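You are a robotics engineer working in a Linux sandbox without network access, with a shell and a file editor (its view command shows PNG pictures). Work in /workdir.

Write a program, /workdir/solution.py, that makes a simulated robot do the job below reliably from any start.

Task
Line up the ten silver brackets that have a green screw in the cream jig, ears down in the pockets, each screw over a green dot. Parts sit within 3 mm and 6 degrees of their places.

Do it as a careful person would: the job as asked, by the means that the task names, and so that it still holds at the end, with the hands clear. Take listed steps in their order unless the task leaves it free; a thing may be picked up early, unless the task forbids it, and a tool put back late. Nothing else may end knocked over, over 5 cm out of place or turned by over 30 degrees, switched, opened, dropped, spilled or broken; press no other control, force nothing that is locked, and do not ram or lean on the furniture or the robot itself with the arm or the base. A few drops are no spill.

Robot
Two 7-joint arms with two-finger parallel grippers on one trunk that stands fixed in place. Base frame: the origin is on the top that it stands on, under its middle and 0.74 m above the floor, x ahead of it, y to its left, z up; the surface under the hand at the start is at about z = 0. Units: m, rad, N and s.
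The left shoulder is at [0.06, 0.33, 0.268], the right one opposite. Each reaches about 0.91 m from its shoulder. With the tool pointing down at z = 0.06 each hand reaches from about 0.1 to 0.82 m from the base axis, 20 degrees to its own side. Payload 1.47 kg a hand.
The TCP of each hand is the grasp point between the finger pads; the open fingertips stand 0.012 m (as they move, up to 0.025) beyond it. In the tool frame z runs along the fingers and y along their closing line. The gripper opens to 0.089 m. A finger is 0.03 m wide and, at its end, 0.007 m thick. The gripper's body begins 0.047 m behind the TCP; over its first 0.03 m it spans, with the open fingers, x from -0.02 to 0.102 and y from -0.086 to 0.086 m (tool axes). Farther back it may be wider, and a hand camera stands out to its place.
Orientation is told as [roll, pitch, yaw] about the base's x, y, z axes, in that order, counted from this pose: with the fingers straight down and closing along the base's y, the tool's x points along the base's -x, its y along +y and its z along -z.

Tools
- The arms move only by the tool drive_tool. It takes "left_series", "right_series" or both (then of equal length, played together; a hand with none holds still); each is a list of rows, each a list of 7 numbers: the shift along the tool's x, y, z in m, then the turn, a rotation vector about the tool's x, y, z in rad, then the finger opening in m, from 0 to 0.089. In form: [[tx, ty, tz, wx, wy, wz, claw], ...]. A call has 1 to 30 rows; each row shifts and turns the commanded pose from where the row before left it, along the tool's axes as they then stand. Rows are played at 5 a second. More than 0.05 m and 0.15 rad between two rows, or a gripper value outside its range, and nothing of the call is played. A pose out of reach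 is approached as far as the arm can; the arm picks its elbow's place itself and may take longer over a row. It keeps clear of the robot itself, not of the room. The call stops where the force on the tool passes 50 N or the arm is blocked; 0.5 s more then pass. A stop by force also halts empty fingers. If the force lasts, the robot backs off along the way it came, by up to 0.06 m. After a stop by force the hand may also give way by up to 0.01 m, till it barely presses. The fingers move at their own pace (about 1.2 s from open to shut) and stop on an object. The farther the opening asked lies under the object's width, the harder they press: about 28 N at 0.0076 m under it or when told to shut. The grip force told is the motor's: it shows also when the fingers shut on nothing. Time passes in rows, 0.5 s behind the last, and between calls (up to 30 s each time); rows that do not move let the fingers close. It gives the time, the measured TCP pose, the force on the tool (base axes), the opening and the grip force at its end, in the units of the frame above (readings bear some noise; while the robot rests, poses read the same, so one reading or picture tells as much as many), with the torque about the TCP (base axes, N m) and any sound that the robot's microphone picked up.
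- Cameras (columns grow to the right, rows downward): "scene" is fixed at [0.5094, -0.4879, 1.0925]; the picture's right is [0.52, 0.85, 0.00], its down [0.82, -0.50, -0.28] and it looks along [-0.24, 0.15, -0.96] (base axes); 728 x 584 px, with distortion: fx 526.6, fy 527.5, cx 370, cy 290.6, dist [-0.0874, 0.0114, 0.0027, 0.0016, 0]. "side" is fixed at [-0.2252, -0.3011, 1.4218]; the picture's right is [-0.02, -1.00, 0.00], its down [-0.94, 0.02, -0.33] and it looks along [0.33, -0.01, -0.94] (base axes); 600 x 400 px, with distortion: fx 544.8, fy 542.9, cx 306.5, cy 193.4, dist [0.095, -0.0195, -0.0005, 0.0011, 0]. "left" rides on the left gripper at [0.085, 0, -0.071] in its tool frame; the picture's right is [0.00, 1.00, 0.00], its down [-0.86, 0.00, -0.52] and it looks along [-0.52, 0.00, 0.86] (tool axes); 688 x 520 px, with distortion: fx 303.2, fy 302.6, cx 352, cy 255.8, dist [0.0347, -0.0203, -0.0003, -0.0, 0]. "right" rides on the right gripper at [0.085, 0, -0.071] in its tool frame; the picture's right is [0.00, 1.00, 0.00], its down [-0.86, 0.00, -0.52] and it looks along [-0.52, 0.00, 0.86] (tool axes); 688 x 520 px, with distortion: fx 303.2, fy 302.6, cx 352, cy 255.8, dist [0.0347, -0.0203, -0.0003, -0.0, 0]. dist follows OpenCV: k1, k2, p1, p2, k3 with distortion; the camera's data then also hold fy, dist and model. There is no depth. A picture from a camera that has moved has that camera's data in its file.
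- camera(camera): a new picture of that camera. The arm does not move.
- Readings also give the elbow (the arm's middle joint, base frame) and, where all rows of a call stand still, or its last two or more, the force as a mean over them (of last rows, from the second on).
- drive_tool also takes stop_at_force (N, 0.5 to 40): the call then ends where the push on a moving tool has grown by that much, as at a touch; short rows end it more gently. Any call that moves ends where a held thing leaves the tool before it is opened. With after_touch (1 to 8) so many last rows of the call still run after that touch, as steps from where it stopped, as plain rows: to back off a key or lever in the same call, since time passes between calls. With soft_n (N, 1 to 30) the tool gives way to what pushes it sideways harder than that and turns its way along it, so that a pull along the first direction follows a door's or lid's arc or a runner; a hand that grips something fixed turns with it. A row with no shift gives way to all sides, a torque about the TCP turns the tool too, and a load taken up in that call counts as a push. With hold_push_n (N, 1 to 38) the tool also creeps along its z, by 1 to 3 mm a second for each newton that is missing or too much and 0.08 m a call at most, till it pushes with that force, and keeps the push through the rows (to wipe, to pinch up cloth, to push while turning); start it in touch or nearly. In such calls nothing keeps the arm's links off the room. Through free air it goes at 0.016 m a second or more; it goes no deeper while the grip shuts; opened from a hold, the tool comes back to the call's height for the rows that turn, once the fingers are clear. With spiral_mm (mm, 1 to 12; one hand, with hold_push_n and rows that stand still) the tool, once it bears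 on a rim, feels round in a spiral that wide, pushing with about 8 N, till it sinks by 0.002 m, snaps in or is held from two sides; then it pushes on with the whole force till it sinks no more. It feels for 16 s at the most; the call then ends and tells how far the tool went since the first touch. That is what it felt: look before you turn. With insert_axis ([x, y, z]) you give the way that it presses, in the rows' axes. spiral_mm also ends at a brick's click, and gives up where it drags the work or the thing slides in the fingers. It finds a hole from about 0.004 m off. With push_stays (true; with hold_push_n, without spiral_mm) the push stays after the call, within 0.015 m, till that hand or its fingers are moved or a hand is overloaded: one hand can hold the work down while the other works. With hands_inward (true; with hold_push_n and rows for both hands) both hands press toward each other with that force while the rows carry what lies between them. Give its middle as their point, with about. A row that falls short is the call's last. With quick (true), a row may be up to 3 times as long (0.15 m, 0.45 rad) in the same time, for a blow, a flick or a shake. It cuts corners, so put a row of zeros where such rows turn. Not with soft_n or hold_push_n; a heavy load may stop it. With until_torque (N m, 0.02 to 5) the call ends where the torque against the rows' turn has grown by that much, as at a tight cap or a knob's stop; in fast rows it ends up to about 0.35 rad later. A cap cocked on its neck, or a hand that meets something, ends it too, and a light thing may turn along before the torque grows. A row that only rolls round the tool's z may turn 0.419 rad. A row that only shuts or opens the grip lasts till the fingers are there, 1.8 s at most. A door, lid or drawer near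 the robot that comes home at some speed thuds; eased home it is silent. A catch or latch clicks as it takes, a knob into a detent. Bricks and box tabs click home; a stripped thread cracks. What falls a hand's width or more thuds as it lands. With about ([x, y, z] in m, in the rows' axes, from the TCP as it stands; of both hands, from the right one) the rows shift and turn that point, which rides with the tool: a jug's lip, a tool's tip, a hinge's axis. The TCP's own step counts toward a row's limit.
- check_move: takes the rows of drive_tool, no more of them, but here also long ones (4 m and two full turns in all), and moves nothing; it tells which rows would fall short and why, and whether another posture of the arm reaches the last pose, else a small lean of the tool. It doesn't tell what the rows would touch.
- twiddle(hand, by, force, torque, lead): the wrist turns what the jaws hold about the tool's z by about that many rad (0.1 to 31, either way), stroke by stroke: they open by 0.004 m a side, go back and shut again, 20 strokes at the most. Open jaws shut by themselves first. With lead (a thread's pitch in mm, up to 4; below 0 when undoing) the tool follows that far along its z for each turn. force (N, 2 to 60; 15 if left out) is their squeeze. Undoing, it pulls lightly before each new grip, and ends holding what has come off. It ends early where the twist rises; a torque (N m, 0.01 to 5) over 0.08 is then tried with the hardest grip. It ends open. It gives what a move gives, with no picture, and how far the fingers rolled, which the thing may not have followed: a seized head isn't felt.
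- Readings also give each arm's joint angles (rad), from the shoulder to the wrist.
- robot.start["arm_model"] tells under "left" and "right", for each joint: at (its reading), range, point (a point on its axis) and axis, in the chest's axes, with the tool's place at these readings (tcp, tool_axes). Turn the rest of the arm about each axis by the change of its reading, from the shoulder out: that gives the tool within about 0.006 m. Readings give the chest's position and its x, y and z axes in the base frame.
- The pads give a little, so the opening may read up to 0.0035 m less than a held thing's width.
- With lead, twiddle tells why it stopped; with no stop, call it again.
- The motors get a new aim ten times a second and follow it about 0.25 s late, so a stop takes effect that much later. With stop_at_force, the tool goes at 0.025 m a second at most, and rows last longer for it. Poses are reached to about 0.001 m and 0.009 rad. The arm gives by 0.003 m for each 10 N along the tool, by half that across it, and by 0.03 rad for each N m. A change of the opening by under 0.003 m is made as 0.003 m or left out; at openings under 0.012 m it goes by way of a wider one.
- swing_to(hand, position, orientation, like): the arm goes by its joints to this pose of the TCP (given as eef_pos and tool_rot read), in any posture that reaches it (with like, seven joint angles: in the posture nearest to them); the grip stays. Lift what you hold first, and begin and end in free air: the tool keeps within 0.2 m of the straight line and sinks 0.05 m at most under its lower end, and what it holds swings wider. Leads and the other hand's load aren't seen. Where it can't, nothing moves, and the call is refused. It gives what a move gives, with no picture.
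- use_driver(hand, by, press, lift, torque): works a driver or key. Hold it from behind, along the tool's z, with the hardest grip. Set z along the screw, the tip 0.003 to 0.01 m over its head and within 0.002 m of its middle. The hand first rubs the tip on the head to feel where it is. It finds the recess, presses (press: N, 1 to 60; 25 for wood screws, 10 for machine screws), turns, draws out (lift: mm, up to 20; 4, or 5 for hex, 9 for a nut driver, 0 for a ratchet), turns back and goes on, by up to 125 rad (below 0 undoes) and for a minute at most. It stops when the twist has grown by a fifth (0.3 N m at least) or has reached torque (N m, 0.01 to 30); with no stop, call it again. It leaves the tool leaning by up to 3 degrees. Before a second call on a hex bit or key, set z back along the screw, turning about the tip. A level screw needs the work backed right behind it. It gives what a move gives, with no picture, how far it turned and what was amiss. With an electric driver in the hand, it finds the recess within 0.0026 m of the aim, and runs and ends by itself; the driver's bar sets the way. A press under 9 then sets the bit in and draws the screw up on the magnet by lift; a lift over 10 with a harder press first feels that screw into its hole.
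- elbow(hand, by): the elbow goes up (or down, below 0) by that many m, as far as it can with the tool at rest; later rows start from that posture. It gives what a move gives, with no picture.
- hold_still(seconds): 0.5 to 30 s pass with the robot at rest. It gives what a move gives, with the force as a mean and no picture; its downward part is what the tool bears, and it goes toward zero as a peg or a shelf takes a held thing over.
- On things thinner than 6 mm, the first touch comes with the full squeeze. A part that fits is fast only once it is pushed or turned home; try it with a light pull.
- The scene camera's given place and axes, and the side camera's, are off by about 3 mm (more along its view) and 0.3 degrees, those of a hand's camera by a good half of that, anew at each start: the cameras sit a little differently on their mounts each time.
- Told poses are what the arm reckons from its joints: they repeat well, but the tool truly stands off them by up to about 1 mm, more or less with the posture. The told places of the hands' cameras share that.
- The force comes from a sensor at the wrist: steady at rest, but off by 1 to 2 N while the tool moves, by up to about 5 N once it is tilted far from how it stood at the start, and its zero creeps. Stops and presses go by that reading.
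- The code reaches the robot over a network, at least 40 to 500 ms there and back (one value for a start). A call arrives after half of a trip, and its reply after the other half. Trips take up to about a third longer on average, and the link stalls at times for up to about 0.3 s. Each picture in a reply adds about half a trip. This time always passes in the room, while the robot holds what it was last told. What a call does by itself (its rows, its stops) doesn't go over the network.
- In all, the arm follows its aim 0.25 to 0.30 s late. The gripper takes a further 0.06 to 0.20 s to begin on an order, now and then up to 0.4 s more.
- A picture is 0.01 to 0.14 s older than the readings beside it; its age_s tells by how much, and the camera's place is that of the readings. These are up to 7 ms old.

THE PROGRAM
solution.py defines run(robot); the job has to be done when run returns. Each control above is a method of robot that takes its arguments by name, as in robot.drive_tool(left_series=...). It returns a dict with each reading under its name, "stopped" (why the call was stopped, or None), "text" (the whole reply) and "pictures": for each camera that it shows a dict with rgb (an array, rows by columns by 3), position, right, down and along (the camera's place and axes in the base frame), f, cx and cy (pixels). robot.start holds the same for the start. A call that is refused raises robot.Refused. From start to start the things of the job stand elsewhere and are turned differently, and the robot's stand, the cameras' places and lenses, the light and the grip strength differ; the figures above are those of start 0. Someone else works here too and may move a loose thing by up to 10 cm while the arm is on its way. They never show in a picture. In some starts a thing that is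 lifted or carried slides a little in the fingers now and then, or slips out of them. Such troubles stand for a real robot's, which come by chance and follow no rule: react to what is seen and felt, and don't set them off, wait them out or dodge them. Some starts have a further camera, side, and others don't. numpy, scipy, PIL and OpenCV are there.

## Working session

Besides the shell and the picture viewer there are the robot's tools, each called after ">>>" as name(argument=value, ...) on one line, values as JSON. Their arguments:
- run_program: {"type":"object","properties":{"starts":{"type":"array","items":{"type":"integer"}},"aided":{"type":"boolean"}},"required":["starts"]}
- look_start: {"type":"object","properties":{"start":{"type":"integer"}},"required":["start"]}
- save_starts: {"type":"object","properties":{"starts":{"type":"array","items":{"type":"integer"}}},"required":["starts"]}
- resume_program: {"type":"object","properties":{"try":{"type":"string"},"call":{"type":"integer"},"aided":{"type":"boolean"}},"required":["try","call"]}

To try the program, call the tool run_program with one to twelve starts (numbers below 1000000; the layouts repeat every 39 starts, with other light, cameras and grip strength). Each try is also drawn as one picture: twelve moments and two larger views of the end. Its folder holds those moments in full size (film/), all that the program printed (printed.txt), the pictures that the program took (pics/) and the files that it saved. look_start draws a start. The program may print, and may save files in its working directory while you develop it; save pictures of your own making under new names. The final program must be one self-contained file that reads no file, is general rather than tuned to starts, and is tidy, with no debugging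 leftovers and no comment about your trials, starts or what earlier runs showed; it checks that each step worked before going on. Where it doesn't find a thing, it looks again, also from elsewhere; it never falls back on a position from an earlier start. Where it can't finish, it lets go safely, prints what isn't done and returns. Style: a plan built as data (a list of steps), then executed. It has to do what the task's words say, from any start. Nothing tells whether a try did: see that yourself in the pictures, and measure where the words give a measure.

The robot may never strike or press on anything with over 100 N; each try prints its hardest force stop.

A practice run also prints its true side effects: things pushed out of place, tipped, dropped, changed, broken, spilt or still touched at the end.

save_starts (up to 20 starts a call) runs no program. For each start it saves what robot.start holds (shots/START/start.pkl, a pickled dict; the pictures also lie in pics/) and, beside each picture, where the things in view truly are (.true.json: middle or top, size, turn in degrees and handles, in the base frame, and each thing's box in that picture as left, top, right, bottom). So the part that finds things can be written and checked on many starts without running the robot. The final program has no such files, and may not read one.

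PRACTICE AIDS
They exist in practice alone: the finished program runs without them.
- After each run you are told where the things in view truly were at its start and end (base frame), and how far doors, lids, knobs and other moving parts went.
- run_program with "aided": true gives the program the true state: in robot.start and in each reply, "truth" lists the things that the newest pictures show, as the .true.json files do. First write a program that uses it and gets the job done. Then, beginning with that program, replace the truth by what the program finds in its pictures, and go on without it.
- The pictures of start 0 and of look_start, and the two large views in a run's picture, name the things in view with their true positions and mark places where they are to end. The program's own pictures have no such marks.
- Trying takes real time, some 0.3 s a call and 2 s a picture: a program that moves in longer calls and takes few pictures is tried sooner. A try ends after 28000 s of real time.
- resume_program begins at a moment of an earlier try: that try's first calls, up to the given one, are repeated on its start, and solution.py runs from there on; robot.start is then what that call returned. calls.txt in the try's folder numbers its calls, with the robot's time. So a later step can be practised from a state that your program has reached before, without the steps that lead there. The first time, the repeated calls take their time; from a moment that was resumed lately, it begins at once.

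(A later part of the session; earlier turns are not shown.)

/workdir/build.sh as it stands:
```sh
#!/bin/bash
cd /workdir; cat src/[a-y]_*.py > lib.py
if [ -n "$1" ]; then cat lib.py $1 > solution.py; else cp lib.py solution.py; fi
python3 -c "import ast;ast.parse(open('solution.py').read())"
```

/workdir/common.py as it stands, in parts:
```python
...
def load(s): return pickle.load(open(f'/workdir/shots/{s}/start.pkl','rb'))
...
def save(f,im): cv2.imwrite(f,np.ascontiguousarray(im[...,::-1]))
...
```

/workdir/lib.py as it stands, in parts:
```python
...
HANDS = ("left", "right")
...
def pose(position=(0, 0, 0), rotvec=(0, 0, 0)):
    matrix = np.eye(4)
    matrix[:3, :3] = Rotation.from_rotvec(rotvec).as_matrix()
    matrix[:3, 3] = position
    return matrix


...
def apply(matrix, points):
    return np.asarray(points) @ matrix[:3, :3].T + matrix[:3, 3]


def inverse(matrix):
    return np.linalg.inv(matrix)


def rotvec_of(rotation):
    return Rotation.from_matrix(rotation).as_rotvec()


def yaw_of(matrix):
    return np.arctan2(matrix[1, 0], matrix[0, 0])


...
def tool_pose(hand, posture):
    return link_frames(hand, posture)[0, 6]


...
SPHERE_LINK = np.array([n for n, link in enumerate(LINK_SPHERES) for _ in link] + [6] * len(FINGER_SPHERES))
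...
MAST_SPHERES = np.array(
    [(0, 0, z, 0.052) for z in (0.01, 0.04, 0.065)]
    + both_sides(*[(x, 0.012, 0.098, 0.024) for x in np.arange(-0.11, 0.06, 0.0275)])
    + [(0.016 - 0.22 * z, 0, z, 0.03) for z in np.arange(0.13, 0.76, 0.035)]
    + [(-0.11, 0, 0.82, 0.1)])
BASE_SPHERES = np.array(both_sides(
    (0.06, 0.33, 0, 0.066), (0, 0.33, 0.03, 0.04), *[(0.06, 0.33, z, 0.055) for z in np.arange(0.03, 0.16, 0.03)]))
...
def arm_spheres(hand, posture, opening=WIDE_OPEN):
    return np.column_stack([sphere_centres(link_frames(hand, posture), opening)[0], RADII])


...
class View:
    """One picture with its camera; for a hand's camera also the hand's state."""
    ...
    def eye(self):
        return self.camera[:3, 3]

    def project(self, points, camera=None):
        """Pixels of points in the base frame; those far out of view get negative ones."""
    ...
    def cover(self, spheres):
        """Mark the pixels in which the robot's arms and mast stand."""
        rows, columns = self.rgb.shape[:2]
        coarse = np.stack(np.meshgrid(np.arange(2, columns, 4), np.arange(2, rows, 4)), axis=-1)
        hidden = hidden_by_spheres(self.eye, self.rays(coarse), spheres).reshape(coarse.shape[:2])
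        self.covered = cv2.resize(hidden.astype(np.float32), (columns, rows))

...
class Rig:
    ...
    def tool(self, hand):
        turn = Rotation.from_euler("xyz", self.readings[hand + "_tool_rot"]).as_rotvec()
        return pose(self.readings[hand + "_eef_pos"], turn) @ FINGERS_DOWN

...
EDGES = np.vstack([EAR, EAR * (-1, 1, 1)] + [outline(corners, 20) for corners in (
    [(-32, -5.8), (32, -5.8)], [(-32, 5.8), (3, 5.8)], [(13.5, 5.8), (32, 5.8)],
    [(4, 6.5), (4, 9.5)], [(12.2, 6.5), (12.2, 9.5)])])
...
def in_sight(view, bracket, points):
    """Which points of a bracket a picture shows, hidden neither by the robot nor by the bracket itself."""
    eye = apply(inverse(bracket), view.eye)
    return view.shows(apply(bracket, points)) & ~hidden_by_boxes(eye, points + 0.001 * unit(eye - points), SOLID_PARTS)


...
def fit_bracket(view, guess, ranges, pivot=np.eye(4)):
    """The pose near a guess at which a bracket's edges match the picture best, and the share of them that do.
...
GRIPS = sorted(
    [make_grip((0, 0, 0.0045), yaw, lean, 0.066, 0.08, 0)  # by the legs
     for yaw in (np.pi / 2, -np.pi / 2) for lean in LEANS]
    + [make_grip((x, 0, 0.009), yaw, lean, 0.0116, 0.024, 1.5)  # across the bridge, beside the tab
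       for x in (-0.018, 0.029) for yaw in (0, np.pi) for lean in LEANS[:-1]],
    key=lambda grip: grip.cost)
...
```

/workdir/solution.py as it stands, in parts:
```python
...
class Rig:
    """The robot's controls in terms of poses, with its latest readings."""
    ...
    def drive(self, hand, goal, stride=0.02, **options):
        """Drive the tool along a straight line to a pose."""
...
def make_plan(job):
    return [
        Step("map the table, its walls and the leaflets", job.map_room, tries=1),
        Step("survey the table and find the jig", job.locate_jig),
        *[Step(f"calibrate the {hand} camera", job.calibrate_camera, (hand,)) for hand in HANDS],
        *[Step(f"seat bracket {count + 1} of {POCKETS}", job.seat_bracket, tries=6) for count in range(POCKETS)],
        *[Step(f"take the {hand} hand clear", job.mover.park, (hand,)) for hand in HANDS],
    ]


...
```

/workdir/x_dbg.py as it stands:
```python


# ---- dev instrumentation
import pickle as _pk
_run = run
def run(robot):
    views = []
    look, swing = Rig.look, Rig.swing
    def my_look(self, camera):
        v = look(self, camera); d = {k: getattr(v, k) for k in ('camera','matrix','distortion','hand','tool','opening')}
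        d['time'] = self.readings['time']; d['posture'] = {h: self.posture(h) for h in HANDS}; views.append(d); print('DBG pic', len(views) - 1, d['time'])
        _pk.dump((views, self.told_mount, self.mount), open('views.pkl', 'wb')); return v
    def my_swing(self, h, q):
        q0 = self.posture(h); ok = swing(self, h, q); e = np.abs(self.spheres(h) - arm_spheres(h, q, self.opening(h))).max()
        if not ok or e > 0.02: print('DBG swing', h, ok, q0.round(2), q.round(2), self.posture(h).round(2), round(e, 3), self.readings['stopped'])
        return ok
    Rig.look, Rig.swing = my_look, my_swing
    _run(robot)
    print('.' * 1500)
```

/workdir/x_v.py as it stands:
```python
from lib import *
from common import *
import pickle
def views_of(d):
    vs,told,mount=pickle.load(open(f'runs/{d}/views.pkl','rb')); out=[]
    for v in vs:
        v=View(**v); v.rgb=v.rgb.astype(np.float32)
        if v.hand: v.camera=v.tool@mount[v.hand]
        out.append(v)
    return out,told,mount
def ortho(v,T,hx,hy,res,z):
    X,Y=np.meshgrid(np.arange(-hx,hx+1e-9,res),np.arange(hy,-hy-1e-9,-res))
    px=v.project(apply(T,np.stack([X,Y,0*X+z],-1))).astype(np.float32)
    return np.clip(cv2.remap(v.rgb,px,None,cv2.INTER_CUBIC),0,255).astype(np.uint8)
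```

```bash
cd /workdir
grep -v "DBG pic" runs/009_start0/printed.txt | cut -c1-130 | head -70; grep -v "DBG pic" runs/009_start14/printed.txt | cut -c1-130 | head -70
```

```text
DBG 85.5 right 0 0.066 0.0 0.8 [ 0.44  -0.374]
DBG hover 0.87 [ 0.4403 -0.3738  0.0008] 17.0 0.0008 0.0 True
DBG grip 0.0 0.0672 26.5 [-0.6, 0.3, 1.1]
DBG held 0.79 [-1.5 -0.8  0.8] [-0. -3. -0.] jig [ 0.1  0.1 -0.2] [0 2 3]
DBG down 0.0009 stopped in row 4 (right hand): the force on the tool changed by as much as was asked; the commanded pose now lies 
DBG seat 0.94 [ 0.1 -0.6  1. ] [ 0.7 -0.3 -0.3]
DBG 112.8 right 1 0.066 0.0 0.5 [ 0.439 -0.217]
DBG hover 0.89 [ 0.4409 -0.2173  0.0008] -11.5 0.0019 0.0 True
DBG grip -0.0 0.0672 27.6 [0.0, 0.2, 0.5]
DBG held 0.81 [-0.2 -0.6  0.4] [-0.  -3.5  0. ] jig [-0.1  0.1 -0.2] [1 3 4]
DBG down 0.0013 stopped in row 4 (right hand): the force on the tool changed by as much as was asked; the commanded pose now lies 
DBG seat 0.94 [ 0.3 -0.7  1.3] [ 0.6 -0.1  0.3]
DBG 133.1 right 2 0.066 0.0 1.1 [ 0.157 -0.19 ]
DBG hover 0.91 [ 0.1572 -0.1893  0.0005] 156.7 0.0014 0.0 True
DBG grip -0.0002 0.0672 25.0 [-0.1, 0.2, 0.5]
DBG held 0.77 [ 0.4 -0.7  0. ] [ 0.  -3.6  0. ] jig [-0.  -0.1  0.2] [2 4 5]
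DBG down 0.0013 stopped in row 4 (right hand): the force on the tool changed by as much as was asked; the commanded pose now lies 
DBG seat 0.92 [ 0.2 -0.4  1.3] [0.6 0.  0.2]
DBG 160.0 right 3 0.066 0.0 1.1 [ 0.139 -0.509]
DBG swing right True [ 0.86 -0.77 -1.38  2.74  2.18 -0.94  1.08] [ 0.54 -0.96 -1.28  2.84  2.04 -1.08  2.19] [ 0.51 -0.88 -1.26  2
DBG hover 0.93 [ 1.376e-01 -5.103e-01  4.000e-04] 157.0 0.002 0.0 True
DBG grip -0.0004 0.0672 27.5 [-0.6, 0.4, 0.9]
DBG held 0.75 [-0.  -0.6 -0.4] [ 0.  -3.3 -0. ] jig [-0.2  0.   0.3] [3 5 6]
DBG down 0.0008 stopped in row 4 (right hand): the force on the tool changed by as much as was asked; the commanded pose now lies 
DBG seat 0.94 [-0.  -0.6  0.7] [ 0.7 -0.1 -0. ]
DBG 188.9 right 4 0.066 0.0 0.8 [ 0.365 -0.635]
DBG hover 0.91 [ 0.3654 -0.6388  0.001 ] 9.8 0.0046 0.0 True
DBG grip -0.0006 0.0672 25.6 [-0.3, 0.3, 0.8]
DBG held 0.79 [-0.9 -0.8  0.2] [ 0.  -3.8  0. ] jig [ 0.1 -0.5  0. ] [4 6 7]
DBG down 0.0008 None [0.5, 2.9, 1.0] 0.0672
DBG seat 0.91 [ 0.1 -0.5  1. ] [ 0.9 -0.1 -0.3]
DBG 214.6 right 5 0.066 0.0 1.1 [ 0.118 -0.686]
DBG hover 0.89 [ 1.159e-01 -6.897e-01  6.000e-04] 29.6 0.0046 0.0 True
DBG grip -0.0004 0.0672 28.1 [-0.1, 0.1, 1.2]
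DBG held 0.67 [ 1.1 -0.5 -0.3] [-0.  -5.8  0. ] jig [-0.4  1.  -0.5] [7 6 5]
DBG down 0.0022 stopped in row 4 (right hand): the force on the tool changed by as much as was asked; the commanded pose now lies 
DBG seat 0.54 [ 2.5 -0.4  2.8] [-3.9  1.6 -1.2]
DBG 244.3 right 6 0.0116 0.0 2.7 [ 0.328 -0.752]
DBG hover 0.9 [ 3.283e-01 -7.521e-01  1.000e-04] 67.9 0.0008 0.01 True
DBG grip -0.0006 0.0111 24.0 [-0.2, 0.0, 0.1]
DBG held 0.77 [-0.3 -0.7  0.5] [ 0.  0. -0.] jig [ 0.  -0.3 -0. ] [9 8 7 3]
DBG down -0.0004 None [-2.0, 0.5, -0.1] 0.0111
DBG seat 0.62 [ 1.1 -0.9 -1.6] [ 0.2 -2.7 -0.1]
DBG 274.4 left 9 0.066 0.0 0.8 [0.292 0.012]
DBG swing right True [ 1.46 -0.95 -0.98  2.38  1.32 -0.08 -1.06] [ 1.1  -0.96 -0.74  2.3   1.01  0.44 -0.82] [ 0.77 -0.74 -0.62  2
DBG hover 0.87 [0.2905 0.0148 0.0013] -66.8 0.0034 0.0 True
DBG grip -0.0005 0.0672 26.7 [0.1, -0.1, 0.7]
DBG held 0.79 [ 1.   0.8 -0.4] [-0.  -6.4  0. ] jig [ 0.  -0.1  0.1] [7 8 9]
DBG down 0.0027 stopped in row 4 (left hand): the force on the tool changed by as much as was asked; the commanded pose now lies o
DBG seat 0.78 [0.7 0.1 1.3] [1.4 0.5 0.6]
DBG 310.1 left 8 0.066 0.0 1.0 [0.183 0.061]
DBG hover 0.8 [0.1832 0.0608 0.0011] -104.3 0.0004 0.0 True
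DBG grip -0.0004 0.0672 27.8 [0.1, -0.1, 0.3]
DBG held 0.75 [-0.2  0.4 -0.3] [-0.  -3.2  0. ] jig [ 0.2  0.2 -0.1] [8]
DBG down 0.0015 stopped in row 4 (left hand): the force on the tool changed by as much as was asked; the commanded pose now lies o
DBG seat 0.65 [-0.5 -0.3  1.2] [-1.2 -0.8  0.6]
DBG 334.7 left 7 0.066 0.0 0.9 [0.406 0.082]
DBG hover 0.8 [0.4066 0.0821 0.0013] -45.7 0.0003 0.0 True
DBG grip -0.0003 0.0672 27.8 [0.0, 0.2, 0.7]
DBG held 0.72 [-0.4  0.7  1.5] [ 0. -1. -0.] jig [-0.2 -0.1  0.4] [7 9]
DBG down 0.0009 None [0.1, -0.2, 0.2] 0.0672
DBG seat 0.87 [0.2 0.1 0.8] [ 1.  -0.2  0.1]
All ten brackets lie in their pockets.
..................................................................................................................................
DBG 93.3 right 0 0.066 0.0 0.7 [ 0.444 -0.09 ]
DBG hover 0.97 [ 0.4437 -0.0901  0.0008] -17.3 0.0004 0.0 True
DBG grip 0.0003 0.0676 26.8 [0.1, -0.6, 0.7]
DBG held 0.78 [2.3 0.2 0.2] [-0.  -3.5 -0. ] jig [0.2 0.  0.2] [0 2 3 4]
DBG down 0.0058 stopped in row 4 (right hand): the force on the tool changed by as much as was asked; the commanded pose now lies 
DBG seat 0.87 [-0.4 -0.5  0.9] [ 0.5 -0.6 -1.2]
DBG 117.5 right 1 0.066 0.0 0.9 [ 0.143 -0.097]
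DBG hover 0.85 [ 0.1418 -0.0967  0.0008] 121.9 0.002 0.01 True
DBG grip -0.0001 0.0672 27.9 [0.2, -0.2, 0.5]
DBG held 0.8 [2.8 0.4 0.1] [-0.  -3.3 -0. ] jig [-0.1 -0.1 -0.4] [1 3 4 5]
DBG down 0.0084 stopped in row 4 (right hand): the force on the tool changed by as much as was asked; the commanded pose now lies 
DBG seat 0.92 [-0.4 -0.5  1.2] [ 0.1 -0.3 -0.5]
DBG 146.6 right 2 0.066 0.0 0.8 [ 0.329 -0.31 ]
DBG hover 0.99 [ 0.3283 -0.3108  0.001 ] 65.6 0.0007 0.0 True
DBG grip 0.0003 0.0672 27.6 [0.5, -0.4, -0.1]
DBG held 0.78 [3.7 0.4 0.6] [ 0.  -3.3 -0. ] jig [-0.3  0.   0.1] [2 4 5 6]
DBG down 0.0085 stopped in row 4 (right hand): the force on the tool changed by as much as was asked; the commanded pose now lies 
DBG seat 0.94 [ 0.5 -0.3  1.1] [ 0.1 -0.1 -0.1]
DBG 173.3 right 3 0.066 15.0 2.3 [ 0.211 -0.31 ]
DBG hover 0.99 [ 0.2098 -0.3089  0.0009] -144.6 0.0016 0.0 True
DBG grip 0.0001 0.0672 27.8 [0.3, -0.5, 0.6]
DBG held 0.88 [-0.2  0.2  1.2] [-0.   2.2  0. ] jig [ 0.4 -0.6  0.4] [3 5]
DBG down 0.0029 stopped in row 4 (right hand): the force on the tool changed by as much as was asked; the commanded pose now lies 
DBG seat 0.83 [-1.  -1.   0.8] [ 1.  -0.3 -0.2]
DBG 210.8 right 4 0.066 0.0 1.3 [ 0.399 -0.448]
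DBG hover 0.94 [ 0.3996 -0.4475  0.0009] 145.4 0.0009 0.0 True
DBG grip 0.0001 0.0672 28.2 [0.3, -0.1, 1.3]
DBG held 0.89 [2.5 0.3 0.2] [-0.  -3.9  0. ] jig [-0.3  0.4 -0.4] [4 6 7 8]
DBG down 0.0051 stopped in row 4 (right hand): the force on the tool changed by as much as was asked; the commanded pose now lies 
DBG seat 0.86 [-0.5  0.5  0.6] [ 0.4 -0.2 -0. ]
DBG 243.2 left 9 0.066 0.0 1.0 [0.463 0.04 ]
DBG hover 0.99 [0.4658 0.039  0.0018] -124.8 0.003 0.0 True
DBG grip 0.0007 0.0672 26.8 [0.3, 0.1, 0.7]
DBG held 0.91 [ 0.5 -1.   0.8] [ 0.  -3.5 -0. ] jig [-0.5 -0.1  0.5] [9 6 5]
DBG down 0.0015 stopped in row 4 (left hand): the force on the tool changed by as much as was asked; the commanded pose now lies o
DBG seat 0.7 [ 1.2 -1.1 -0. ] [-1.  -0.3  0.1]
DBG 282.2 left 8 0.066 0.0 1.0 [0.432 0.252]
DBG hover 0.98 [ 0.4307  0.2522 -0.0008] -128.4 0.003 0.0 True
DBG grip 0.0 0.0672 27.7 [-0.1, 0.4, 1.5]
DBG held 0.8 [-0.4 -0.5  1. ] [-0.  -3.6 -0. ] jig [-1.7 -0.9 -0.2] [8 5 4]
DBG down 0.0008 stopped in row 4 (left hand): the force on the tool changed by as much as was asked; the commanded pose now lies o
DBG seat 0.66 [ 1.4 -0.9  0.3] [-1.2  0.3 -0.1]
DBG 311.5 left 7 0.066 -15.0 1.5 [0.195 0.314]
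DBG hover 0.95 [ 1.897e-01  3.114e-01 -2.000e-04] 66.5 0.0058 0.01 True
DBG grip -0.0004 0.0672 27.8 [0.2, 0.2, 0.9]
DBG held 0.66 [ 0.9 -0.9 -0.5] [-0.  -7.7 -0. ] jig [-0.6  2.3 -0.5] [5 6 7 8]
DBG down 0.0032 stopped in row 4 (left hand): the force on the tool changed by as much as was asked; the commanded pose now lies o
DBG seat 0.64 [-0.9 -0.5  0.9] [ 0.7 -0.6 -0.7]
DBG 340.0 left 6 0.066 0.0 0.6 [0.332 0.339]
DBG hover 0.99 [ 3.305e-01  3.388e-01 -2.000e-04] 63.5 0.0021 0.0 True
DBG grip -0.0002 0.0672 27.9 [0.4, 0.0, 0.6]
DBG held 0.78 [ 0.9 -0.6 -0.4] [ 0.  -3.9 -0. ] jig [-0.  -0.8 -0.6] [5 6 8 9]
DBG down 0.0022 stopped in row 4 (left hand): the force on the tool changed by as much as was asked; the commanded pose now lies o
DBG seat 0.86 [-1.   0.2  1.6] [ 0.2 -0.1 -0.3]
DBG 365.8 left 5 0.066 0.0 1.0 [0.568 0.312]
DBG hover 0.99 [ 0.5674  0.3131 -0.0024] -169.0 0.0019 0.0 True
DBG grip 0.0001 0.0672 25.0 [0.2, 0.0, 0.5]
DBG held 0.8 [ 1.  -1.   0.3] [-0.  -4.9  0. ] jig [ 0.3 -0.9 -2.3] [5 7]
DBG down 0.0029 stopped in row 4 (left hand): the force on the tool changed by as much as was asked; the commanded pose now lies o
DBG seat 0.84 [-0.1 -0.7  2.1] [ 1.   0.  -0.2]
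All ten brackets lie in their pockets.
..................................................................................................................................
```

View /workdir/runs/009_start0/film.png

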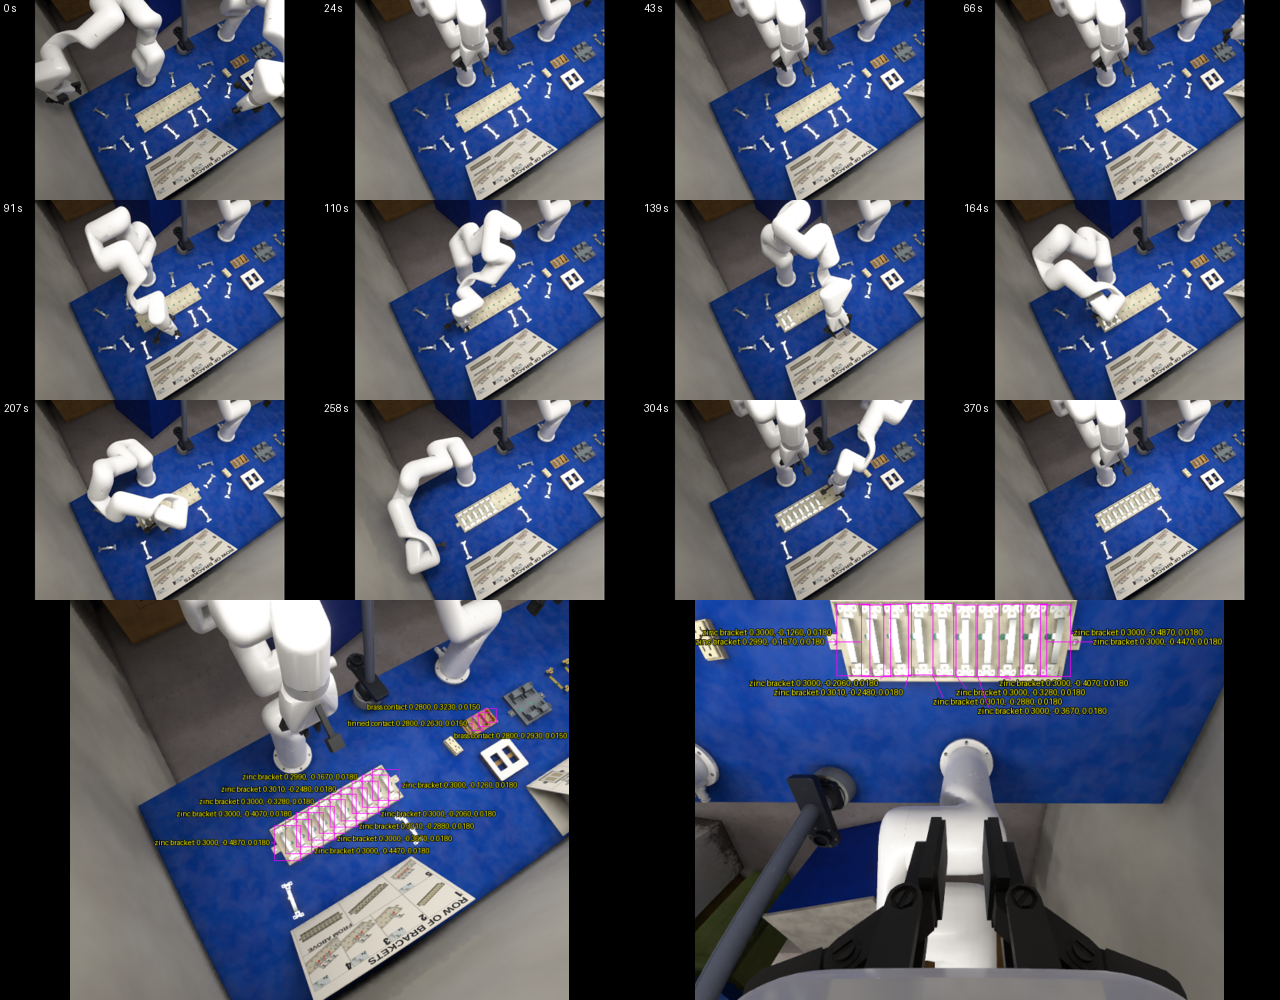

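```bash
cd /workdir && cat >> x_v.py <<'EOF'
import glob
def run_views(d):
    """views of a run made with x_dbg.py"""
    vs,told,mount=pickle.load(open(f'runs/{d}/views.pkl','rb')); fs=[f for f in sorted(glob.glob(f'runs/{d}/pics/*.png'),key=lambda f:int(f.split('/')[-1].split('_')[0])) if '/000_' not in f]
    assert len(fs)>=len(vs),(len(fs),len(vs))
    out=[]
    for m,f in zip(vs,fs):
        v=View(cv2.imread(f)[...,::-1].astype(np.float32),m['camera'],m['matrix'],m['distortion'],m['hand'],m['tool'],m['opening'])
        if v.hand: v.camera=v.tool@mount[v.hand]
        S=[arm_spheres(h,m['posture'][h])[(SPHERE_LINK<=4)|(h!=v.hand)] for h in HANDS]
        v.cover(np.vstack(S+[MAST_SPHERES,BASE_SPHERES])); v.time=m['time']; v.file=f; out.append(v)
    return out,told,mount
def overlay(v,poses,box=None,k=2):
    im=cv2.resize(v.rgb.astype(np.uint8),None,fx=k,fy=k,interpolation=cv2.INTER_CUBIC)
    for B,col in zip(poses,[(255,0,0),(0,255,255),(255,255,0),(255,0,255)]*5):
        E=EDGES[in_sight(v,B,EDGES[:,0]),0]
        for p in v.project(apply(B,E)): cv2.circle(im,tuple(((p+0.5)*k-0.5).round().astype(int).tolist()),1,col,-1)
    if box: im=im[box[1]*k:box[3]*k,box[0]*k:box[2]*k]
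    return im
EOF
grep -B1 "DBG held" runs/009_start14/printed.txt | grep pic | tr '\n' ' '; python3 - <<'EOF'
from x_v import *
vs,told,mount=run_views('009_start14')
for h in HANDS: d=inverse(told[h])@mount[h]; print(h,d[:3,3].round(4),rotvec_of(d[:3,:3]).round(4))
ims=[]
for i,v in enumerate(vs):
    if 0.06<v.opening<0.07 and len(ims)<6:
        best=None
        for g in GRIPS:
            if g.width<0.05: continue
            B=v.tool@inverse(g.tool)
            if B[2,2]>0.995 and B[0,0]>0.9: best=g
        g=best; B=v.tool@inverse(g.tool); pads=g.tool@pose((0,0,0.012))
        H,s=fit_bracket(v,B,(0.008,0.0005,0.008,0,0.3,0),pads); H2,s2=fit_bracket(v,B,(0.003,0.0005,0.003,0,0,0),pads)
        for X,ss in ((H,s),(H2,s2)):
            sl=inverse(pads)@inverse(B)@X@pads; print(i,round(ss,2),(sl[:3,3]*1000).round(1),np.degrees(rotvec_of(sl[:3,:3])).round(1),end=' | ')
        print()
        ims.append(overlay(v,[H,B],(190,230,520,380)))
save('v/a.png',np.vstack([np.hstack(ims[i:i+2]) for i in (0,2,4)]))
EOF
```

```text
DBG pic 16 111.0 DBG pic 19 140.4 DBG pic 22 166.8 DBG pic 25 204.2 DBG pic 28 236.9 DBG pic 31 275.6 DBG pic 34 304.9 DBG pic 37 332.5 DBG pic 40 358.4 DBG pic 43 391.5 left [-0.0002 -0.0013 -0.0017] [-0.0003 -0.0004 -0.0002]
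right [-0.0014 -0.0009  0.0008] [ 0.0007 -0.0005 -0.0001]
16 0.78 [2.3 0.2 0.2] [-0.  -3.5 -0. ] | 16 0.62 [1.9 0.2 0.7] [-0.  0. -0.] | 
19 0.8 [2.8 0.4 0.1] [-0.  -3.3  0. ] | 19 0.68 [2.2 0.4 0.6] [ 0. -0.  0.] | 
22 0.78 [3.7 0.4 0.6] [ 0.  -3.3 -0. ] | 22 0.66 [3.3 0.4 1.1] [ 0.  0. -0.] | 
25 0.88 [-0.2  0.2  1.2] [0.  2.2 0. ] | 25 0.81 [0.2 0.2 0.6] [ 0. -0.  0.] | 
28 0.89 [2.5 0.3 0.2] [-0.  -3.9 -0. ] | 28 0.63 [2.1 0.3 0.8] [-0.  0. -0.] | 
31 0.91 [ 0.5 -1.   0.8] [-0.  -3.5 -0. ] | 31 0.67 [ 0.1 -1.   1.3] [-0.  0. -0.] | 
```

View /workdir/v/a.png

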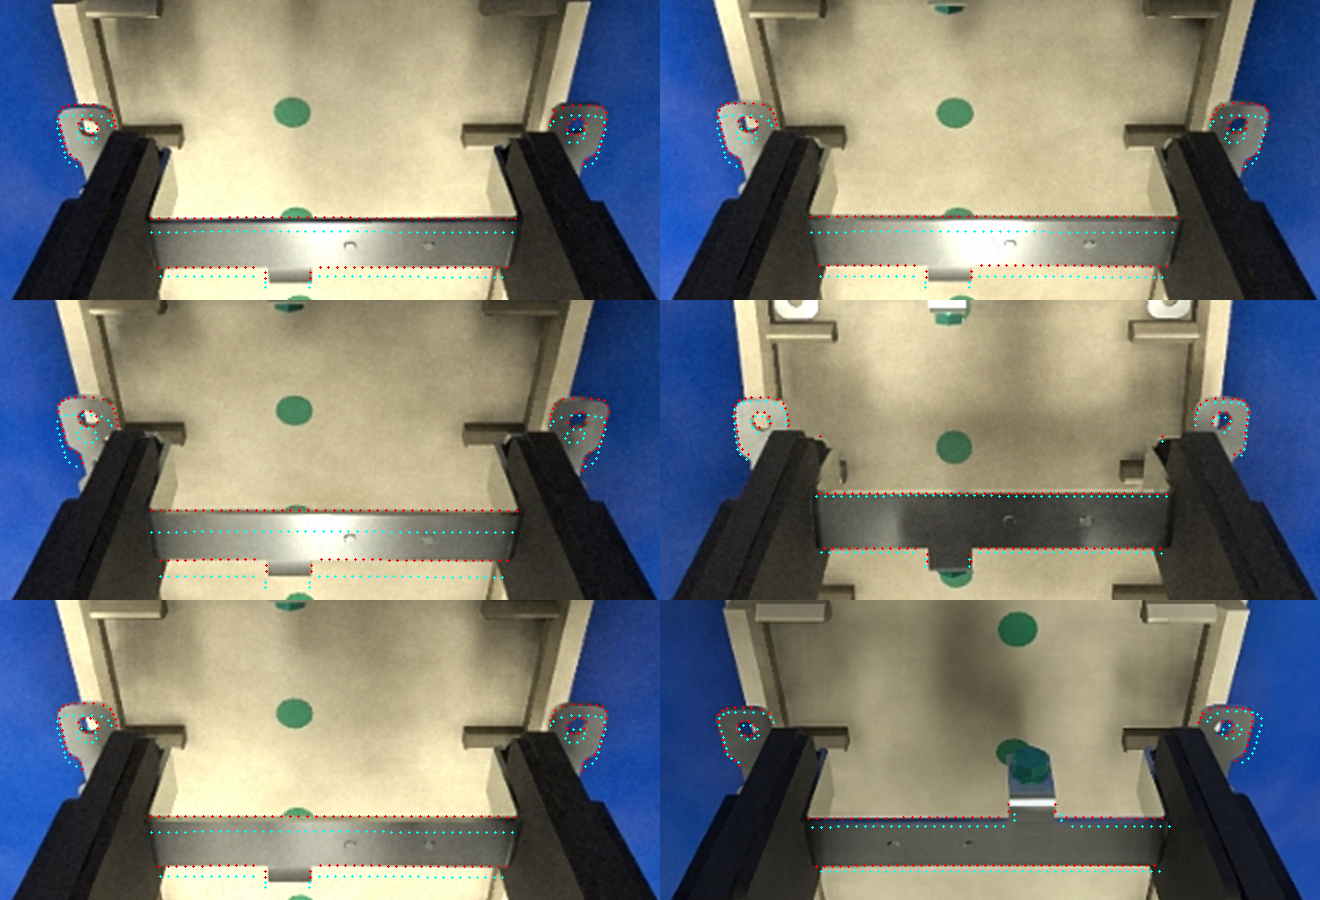

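```bash
cd /workdir && python3 - <<'EOF'
s=open('x_dbg.py').read()
s=s.replace("    Rig.look, Rig.swing = my_look, my_swing\n","""    drive, seto = Rig.drive, Rig.set_opening
    def off(a, b):
        d = inverse(a) @ b; return (d[:3, 3] * 1000).round(1), np.degrees(rotvec_of(d[:3, :3])).round(1)
    def my_drive(self, h, goal, *a, **k):
        before = off(goal, self.tool(h)); r = drive(self, h, goal, *a, **k)
        print('DBG drv', *before, '->', *off(goal, self.tool(h)), 'STOP' if r else '', self.readings[h + '_ft_force']); return r
    def my_seto(self, h, o):
        t = self.tool(h); seto(self, h, o); print('DBG drv grip', o, *off(t, self.tool(h)))
    Rig.look, Rig.swing, Rig.drive, Rig.set_opening = my_look, my_swing, my_drive, my_seto
""")
s=s.replace("print('DBG pic', len(views) - 1, d['time'])","print('DBG pic', len(views) - 1, d['time'], *(off(self.tool(camera), v.tool) if v.hand else ()))")
s=s.replace("    print('.' * 1500)","    print(' ' * 1600)")
open('x_dbg.py','w').write(s)
EOF
./build.sh x_dbg.py; sed -i 's/for count in range(POCKETS)\],/for count in range(4)],/' solution.py
```

```text
(no output)
```

>>> run_program(starts=[14], aided=true)

```text
start 14: the program ran to its end; ended at 227 s after 137 calls; force stops 0; side effects: none; picture: runs/010_start14/film.png
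truly, at the start (base frame, m): zinc bracket middle [0.192, 0.314, 0.01], turned 67.0 degrees; zinc bracket middle [0.332, 0.342, 0.01], turned 64.0 degrees; zinc bracket middle [0.568, 0.316, 0.01], turned -169.0 degrees; zinc bracket middle [0.431, 0.255, 0.01], turned -128.0 degrees; zinc bracket middle [0.465, 0.041, 0.01], turned -125.0 degrees; zinc bracket middle [0.446, -0.09, 0.01], turned -17.0 degrees; zinc bracket middle [0.33, -0.311, 0.01], turned 66.0 degrees; zinc bracket middle [0.212, -0.31, 0.01], turned -144.0 degrees; zinc bracket middle [0.143, -0.097, 0.01], turned 122.0 degrees; zinc bracket middle [0.402, -0.449, 0.01], turned 146.0 degrees; bare zinc bracket middle [0.455, -0.257, 0.01], turned 171.0 degrees; leaflet middle [0.626, -0.027, 0.133], turned -91.0 degrees; bare zinc bracket middle [0.455, 0.158, 0.01], turned 3.0 degrees; socket face middle [0.305, 0.443, 0.009], turned 5.0 degrees; wall plate middle [0.43, 0.558, 0.021], turned -90.0 degrees; tinned contact middle [0.28, 0.533, 0.015], turned 0.0 degrees
truly, at the end (base frame, m): zinc bracket middle [0.192, 0.314, 0.01], turned 67.0 degrees; zinc bracket middle [0.332, 0.342, 0.01], turned 64.0 degrees; zinc bracket middle [0.568, 0.316, 0.01], turned -169.0 degrees; zinc bracket middle [0.431, 0.255, 0.01], turned -128.0 degrees; zinc bracket middle [0.465, 0.041, 0.01], turned -125.0 degrees; zinc bracket middle [0.301, -0.187, 0.018], turned 0.0 degrees; zinc bracket middle [0.3, -0.107, 0.018], turned 0.0 degrees; zinc bracket middle [0.299, -0.066, 0.018], turned 0.0 degrees; zinc bracket middle [0.299, -0.148, 0.018], turned 0.0 degrees; zinc bracket middle [0.402, -0.449, 0.01], turned 146.0 degrees
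0.1 -0.2]  [0.2, -0.6, 0.5]
DBG drv grip 0.057 [-0.  -0.1 -0.3] [ 0.  -0.1 -0. ]
DBG grip 0.0002 0.0672 28.0 [0.3, -0.6, 0.9]
DBG drv [-11.3   0.1  41.8] [-0.2  0.  -0.2] -> [ 0.2 -0.3 -0.2] [ 0.2 -0.1 -0.1]  [0.5, -0.7, -0.3]
DBG pic 25 205.4 [-1.2  1.3  0.3] [-0.2 -0.2  0.2]
DBG held 0.88 [-1.8  0.2  4.1] [-0.  3. -0.] jig [-0.  -0.1  0.3] [1 3 4 5]
DBG drv [  2.2  -0.3 -18.1] [-0.1  3.  -0.2] -> [0.9 0.7 0.6] [ 0.1 -0.   0.1]  [0.6, -0.2, 0.0]
DBG drv [  3.8   0.7 -13.1] [ 0.1 -0.   0.1] -> [ 1.3 -1.   0. ] [-0.1  0.2 -0.2]  [0.3, -3.7, 0.7]
DBG down 0.0003 None [0.3, -3.7, 0.7] 0.0672
DBG drv grip 0.07400000000000001 [-1.6  0.8 -0. ] [ 0.1  0.  -0. ]
DBG drv [-7.1 -0.3 30.9] [ 0.  -2.8 -0.2] -> [-0.2 -0.2 -0.2] [-0.2 -0.3  0.1]  [0.6, -0.2, -0.1]
DBG pic 26 212.4 [-1.9  1.1  0.1] [-0.2 -0.   0.1]
DBG seat 0.89 [-0.8  0.7  0.8] [ 0.9 -0.2 -0.1]
All ten brackets lie in their pockets.
```

```bash
cd /workdir && sed -n '/DBG pic 14/,$p' runs/010_start14/printed.txt | cut -c1-170 | head -64
```

```text
DBG pic 14 93.9 [-0.3  1.   0.4] [ 0.1 -0.  -0.1]
DBG 93.9 right 0 0.066 0.0 0.7 [ 0.443 -0.09 ]
DBG drv grip 0.08 [-0.4 -0.8  0.6] [ 0.1  0.  -0.2]
DBG pic 15 100.1 [-1.   0.8 -0.1] [-0.2 -0.1  0.2]
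DBG hover 0.96 [ 0.4436 -0.0904  0.001 ] -17.3 0.0009 0.0 True
DBG drv [ -0.8   0.8 -19.7] [ 0.2 -0.1 -0.3] -> [ 0.1 -1.  -0.6] [-0.2  0.2  0.4]  [0.2, -0.4, -0.2]
DBG drv [  0.1  -1.  -24.6] [-0.2  0.2  0.4] -> [ 0.8  0.1 -0.1] [-0.2  0.2 -0.1]  [0.4, -0.2, -0.3]
DBG drv grip 0.057 [-0.3  0.2 -0.2] [ 0.2 -0.3 -0. ]
DBG grip 0.0001 0.0672 26.4 [0.7, -0.5, 1.0]
DBG drv [ 0.6  0.3 43.7] [-0.  -0.1 -0.1] -> [-0.  -0.2 -0.2] [ 0.   0.  -0.1]  [0.4, -0.6, -0.4]
DBG pic 16 111.5 [-2.2  1.2 -0. ] [-0.1 -0.1  0.1]
DBG held 0.81 [1.1 0.3 0.3] [ 0.  -3.6 -0. ] jig [ 0.4 -0.2  0. ] [0 2 3 4]
DBG drv [  3.3   0.7 -22.6] [ 0.1 -3.6  0. ] -> [-0.4 -0.2  0.1] [ 0.1 -0.2  0.1]  [0.1, -0.2, -0.4]
DBG drv [  0.5  -0.2 -13.9] [ 0.1 -0.2  0.1] -> [ 0.3 -0.2 -8.1] [ 0.1 -0.2  0.1] STOP [0.6, -0.5, -0.3]
DBG down 0.0081 stopped in row 3 (right hand): the force on the tool changed by as much as was asked; the commanded pose now lies on the row's line, as far along as the t
DBG drv grip 0.07400000000000001 [-0.1 -0.1 -0. ] [-0.5  0.3  0. ]
DBG drv [-2.1 -0.6 28.2] [-0.3  3.7  0.1] -> [ 0.   0.7 -0.8] [ 0.1 -0.  -0. ]  [0.2, -0.3, -0.1]
DBG pic 17 117.7 [-2.1  0.9 -0.1] [-0.1 -0.1  0.1]
DBG seat 0.87 [ 0.9 -1.1  1.2] [0.6 0.4 0.6]
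DBG 117.7 right 1 0.066 0.0 0.9 [ 0.143 -0.096]
DBG drv grip 0.08 [-0.  -0.1  0.2] [-0.1  0.1  0.1]
DBG pic 18 129.2 [-2.6 -1.5 -0. ] [ 0.  -0.3  0.1]
DBG hover 0.85 [ 0.1419 -0.0968  0.0009] 121.9 0.0011 0.01 True
DBG drv [  0.8  -0.5 -20.5] [-0.3  0.1  0.6] -> [-0.3  0.5  0.8] [ 0.2 -0.2 -0.4]  [0.5, -0.2, 0.0]
DBG drv [ -0.3   0.5 -23.2] [ 0.2 -0.2 -0.4] -> [ 0.6 -0.1  0.2] [ 0.2 -0.2  0. ]  [0.2, -0.5, 0.2]
DBG drv grip 0.057 [ 0.2 -0.1 -0.4] [-0.   0.1 -0. ]
DBG grip -0.0002 0.0672 27.9 [0.0, -0.3, 0.1]
DBG drv [ 0.8 -0.2 43.9] [ 0.2 -0.1  0. ] -> [-0.2 -0.2 -0.3] [-0.2  0.2  0.2]  [0.4, -0.6, -0.3]
DBG pic 19 140.3 [-1.6  1.4 -0.2] [-0.1 -0.   0. ]
DBG held 0.72 [3.1 0.3 3.9] [-0.  -1.7 -0. ] jig [-0.4 -0.2  0.2] [1 3 4 5]
DBG drv [  3.6  -0.2 -18.3] [-0.  -1.5  0.1] -> [ 0.  -0.3  0.1] [ 0.2 -0.3 -0. ]  [0.5, -0.5, -0.1]
DBG drv [  0.5  -0.3 -13.9] [ 0.2 -0.3 -0. ] -> [ 0.9 -0.1 -6.2] [-0.1  0.1  0.1] STOP [0.6, -1.9, 0.1]
DBG down 0.0062 stopped in row 4 (right hand): the force on the tool changed by as much as was asked; the commanded pose now lies on the row's line, as far along as the t
DBG drv grip 0.07400000000000001 [-1.   0.4 -0. ] [ 0. -0.  0.]
DBG drv [-3.8  0.  26.3] [-0.1  1.8  0.1] -> [ 0.5 -0.7 -0. ] [-0.1  0.1 -0.3]  [0.6, -0.5, -0.1]
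DBG pic 20 146.6 [-2.2  1.4 -0. ] [-0.2 -0.1  0. ]
DBG seat 0.87 [-0.2 -1.2  0.9] [ 0.2 -0.3 -0.4]
DBG 146.6 right 2 0.066 0.0 0.8 [ 0.329 -0.311]
DBG drv grip 0.08 [-0.2 -0.   0.2] [-0.1 -0.   0. ]
DBG pic 21 153.0 [-3.3  0.1 -0.2] [-0.1 -0.1  0. ]
DBG hover 0.99 [ 0.3284 -0.3111  0.001 ] 65.6 0.0007 0.0 True
DBG drv [  0.1  -0.2 -19.5] [ 0.2 -0.1 -0. ] -> [-0.  -1.2 -0.5] [-0.5  0.1 -0.1]  [0.7, -0.6, -0.2]
DBG drv [ -0.   -1.2 -24.5] [-0.5  0.1 -0.1] -> [0.2 0.8 0.2] [ 0.2 -0.2 -0.3]  [0.5, -0.5, 0.1]
DBG drv grip 0.057 [ 0.1  0.2 -0.3] [-0.1  0.1  0.2]
DBG grip -0.0002 0.0672 27.4 [0.6, -0.4, 0.1]
DBG drv [ 0.3  1.  43.9] [ 0.2 -0.1 -0.1] -> [-0.1 -0.5  0.6] [ 0.2 -0.1 -0.2]  [0.3, -0.6, -0.6]
DBG pic 22 165.8 [-2.   1.6 -0.2] [-0.1 -0.1  0. ]
DBG held 0.78 [3.7 0.3 2.2] [ 0.  -2.7 -0. ] jig [ 0.1  0.1 -0.2] [2 4 5 6]
DBG drv [  5.3   0.  -20.7] [-0.1 -2.7 -0. ] -> [0.4 0.5 0.6] [ 0.   0.1 -0. ]  [0.6, -0.6, -0.2]
DBG drv [  1.1   0.5 -13.4] [ 0.   0.1 -0. ] -> [ 1.1  0.1 -7.1] [ 0.   0.1 -0. ] STOP [1.0, -0.9, 0.9]
DBG down 0.0071 stopped in row 4 (right hand): the force on the tool changed by as much as was asked; the commanded pose now lies on the row's line, as far along as the t
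DBG drv grip 0.07400000000000001 [-1.1  0.6 -0.1] [-0.  0. -0.]
DBG drv [-4.8  0.4 27.4] [ 0.   2.8 -0. ] -> [0.1 0.2 0.3] [ 0.3  0.1 -0. ]  [0.6, -0.7, -0.1]
DBG pic 23 172.5 [-2.2  1.2 -0.3] [-0.1 -0.1  0.1]
DBG seat 0.93 [ 0.3 -0.3  1.2] [ 0.4 -0.1 -0.3]
DBG 172.5 right 3 0.066 15.0 2.3 [ 0.211 -0.31 ]
DBG drv grip 0.08 [-0.2 -0.2  0.2] [-0.1  0.   0. ]
DBG pic 24 192.0 [ 0.2 -1.3  0.1] [-0.  -0.   0.1]
DBG hover 0.99 [ 0.2097 -0.3087  0.0012] -144.6 0.0018 0.0 True
DBG drv [  3.3   0.7 -19.7] [ 0.1 -0.2  0.1] -> [ 0.5 -0.3  0.8] [0.1 0.4 0.1]  [0.4, -0.6, 0.6]
DBG drv [  6.7  -0.3 -22.4] [0.1 0.4 0.1] -> [ 0.1  0.1 -0.2] [-0.2  0.1 -0.2]  [0.2, -0.6, 0.5]
DBG drv grip 0.057 [-0.  -0.1 -0.3] [ 0.  -0.1 -0. ]
DBG grip 0.0002 0.0672 28.0 [0.3, -0.6, 0.9]
DBG drv [-11.3   0.1  41.8] [-0.2  0.  -0.2] -> [ 0.2 -0.3 -0.2] [ 0.2 -0.1 -0.1]  [0.5, -0.7, -0.3]
```

```bash
cd /workdir && python3 - <<'EOF'
from x_v import *
np.set_printoptions(suppress=True,linewidth=200)
for d in ('009_start14','009_start0'):
  vs,told,mount=pickle.load(open(f'runs/{d}/views.pkl','rb'))
  for h in HANDS:
    V=[v for v in vs if v['hand']==h]
    T=np.array([tool_pose(h,v['posture'][h]) for v in V]); C=np.array([v['tool']@told[h] for v in V])
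    A=np.concatenate([T[:,:3,:3],np.broadcast_to(np.eye(3),(len(V),3,3))],2).reshape(-1,6); b=(C[:,:3,3]-T[:,:3,3]).ravel()
    x0=np.linalg.lstsq(A[:,:3],b,rcond=None)[0]; x=np.linalg.lstsq(A,b,rcond=None)[0]
    print(d,h,'tool-only',x0.round(4),((A[:,:3]@x0-b).std()*1000).round(2),'with world',x.round(4),((A@x-b).std()*1000).round(2))
    if d.endswith('14') and h=='right':
        for t,c in zip(T,C):
            m=inverse(t)@c
            print('  ',t[:3,3].round(2),round(yaw_of(t),1),'world',((c[:3,3]-apply(t,(0.085,0,-0.071)))*1000).round(1),'tool',((m[:3,3]-(0.085,0,-0.071))*1000).round(1),np.degrees(rotvec_of(m[:3,:3]@told[h][:3,:3].T)).round(2))
EOF
cat runs/009_start14/pics/000_right.json; ls runs/009_start14/pics | sed -n 20,22p
```

```text
009_start14 left tool-only [ 0.0853 -0.     -0.0709] 0.42 with world [ 0.0852 -0.     -0.0709  0.0002 -0.0004  0.    ] 0.36
009_start14 right tool-only [ 0.0849  0.0007 -0.0714] 0.86 with world [ 0.0851  0.0001 -0.0708 -0.0015  0.0004  0.0006] 0.44
   [ 0.3  -0.26  0.34] -1.6 world [-1.4  0.1  0.3] tool [-0.1  1.4 -0.3] [-0.11 -0.11  0.06]
   [ 0.3  -0.28  0.34] 1.6 world [-1.7  0.4  0.2] tool [ 0.4 -1.7 -0.2] [ 0.01 -0.11  0.18]
   [ 0.29 -0.1   0.07] 0.4 world [-1.9  1.3  0.3] tool [-1.3 -2.  -0.3] [-0.12 -0.19 -0.04]
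   [ 0.31 -0.1   0.11] 1.2 world [-1.3  0.1 -0.4] tool [-0.4 -1.2  0.4] [ 0.11 -0.19  0.21]
   [ 0.33 -0.1   0.07] 2.7 world [-1.4  0.5  0.5] tool [ 1.5 -0.1 -0.5] [-0.01 -0.07  0.17]
   [ 0.31 -0.09  0.11] -1.2 world [-1.4  0.5  0.2] tool [-1.1  1.1 -0.2] [-0.15 -0.17 -0.02]
   [ 0.44 -0.23  0.07] -1.2 world [-1.4 -0.3  0.4] tool [-0.2  1.4 -0.4] [-0.14 -0.12  0.1 ]
   [ 0.42 -0.44  0.07] -2.7 world [-2.   0.5  0. ] tool [ 1.6  1.3 -0. ] [-0.07  0.01 -0.03]
   [ 0.44 -0.09  0.07] -1.9 world [-1.5 -0.8 -0.2] tool [1.2 1.2 0.2] [-0.12 -0.12  0.21]
   [ 0.3  -0.19  0.07] -1.6 world [-1.1  0.7  0.8] tool [-0.7  1.1 -0.8] [-0.14 -0.1   0.12]
   [ 0.3  -0.18  0.07] -1.6 world [-2.5 -0.4  0.4] tool [ 0.4  2.5 -0.4] [-0.1  -0.1   0.04]
   [ 0.14 -0.1   0.07] 0.5 world [-1.3  0.5  0.3] tool [-0.9 -1.1 -0.3] [ 0.38 -0.08 -0.09]
   [ 0.3  -0.15  0.07] -1.6 world [-1.7  0.5  0.5] tool [-0.5  1.7 -0.5] [-0.14 -0.03 -0.11]
   [ 0.3  -0.15  0.07] -1.6 world [-1.1  0.1  0.6] tool [-0.   1.1 -0.6] [-0.17 -0.04  0.15]
   [ 0.33 -0.31  0.07] -0.4 world [-1.  -0.6  0.7] tool [-0.7  0.9 -0.7] [-0.05 -0.09  0.2 ]
   [ 0.3  -0.11  0.07] -1.6 world [-1.3  1.   0.9] tool [-1.   1.3 -0.9] [-0.04 -0.18  0.06]
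   [ 0.3  -0.11  0.07] -1.6 world [-1.2  1.1  0.5] tool [-1.1  1.2 -0.5] [-0.13 -0.11  0.03]
   [ 0.21 -0.31  0.07] 2.2 world [-1.5  0.9  0.4] tool [ 1.6 -0.7 -0. ] [ 0.2  -0.02  0.01]
   [ 0.3  -0.06  0.07] -1.6 world [-1.5  0.3  0.6] tool [-0.1  1.5 -0.7] [-0.23 -0.14  0.21]
   [ 0.3  -0.06  0.07] -1.6 world [-1.6  0.5  1. ] tool [-0.3  1.6 -1.1] [-0.07 -0.05 -0.03]
   [ 0.4  -0.45  0.07] 1.0 world [-0.7 -0.1  1.7] tool [-0.5 -0.5 -1.7] [-0.1  -0.09  0.14]
   [ 0.3  -0.03  0.07] -1.6 world [-2.   0.5  0.6] tool [-0.5  2.  -0.6] [-0.06 -0.12  0.47]
   [ 0.3  -0.03  0.07] -1.6 world [-1.8  0.9  0.3] tool [-0.9  1.8 -0.3] [-0.17  0.04 -0.02]
009_start0 left tool-only [ 0.0849  0.     -0.0707] 0.55 with world [ 0.0851  0.0001 -0.0784  0.0003  0.0004 -0.0077] 0.51
009_start0 right tool-only [ 0.0854 -0.0001 -0.0711] 0.76 with world [ 0.0851 -0.     -0.0512  0.0009 -0.0008  0.0199] 0.36
{"position": [0.354, -0.1413, 0.3234], "right": [-0.0006, 1.0, -0.0005], "down": [0.8569, 0.0008, 0.5156], "along": [0.5156, -0.0001, -0.8569], "f": 303.2, "cx": 352.0, "cy": 255.8, "fy": 302.6, "dist": [0.0347, -0.0203, -0.0003, -0.0, 0], "model": "radial", "age_s": 0.041}033_left.png
036_left.json
036_left.png
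```

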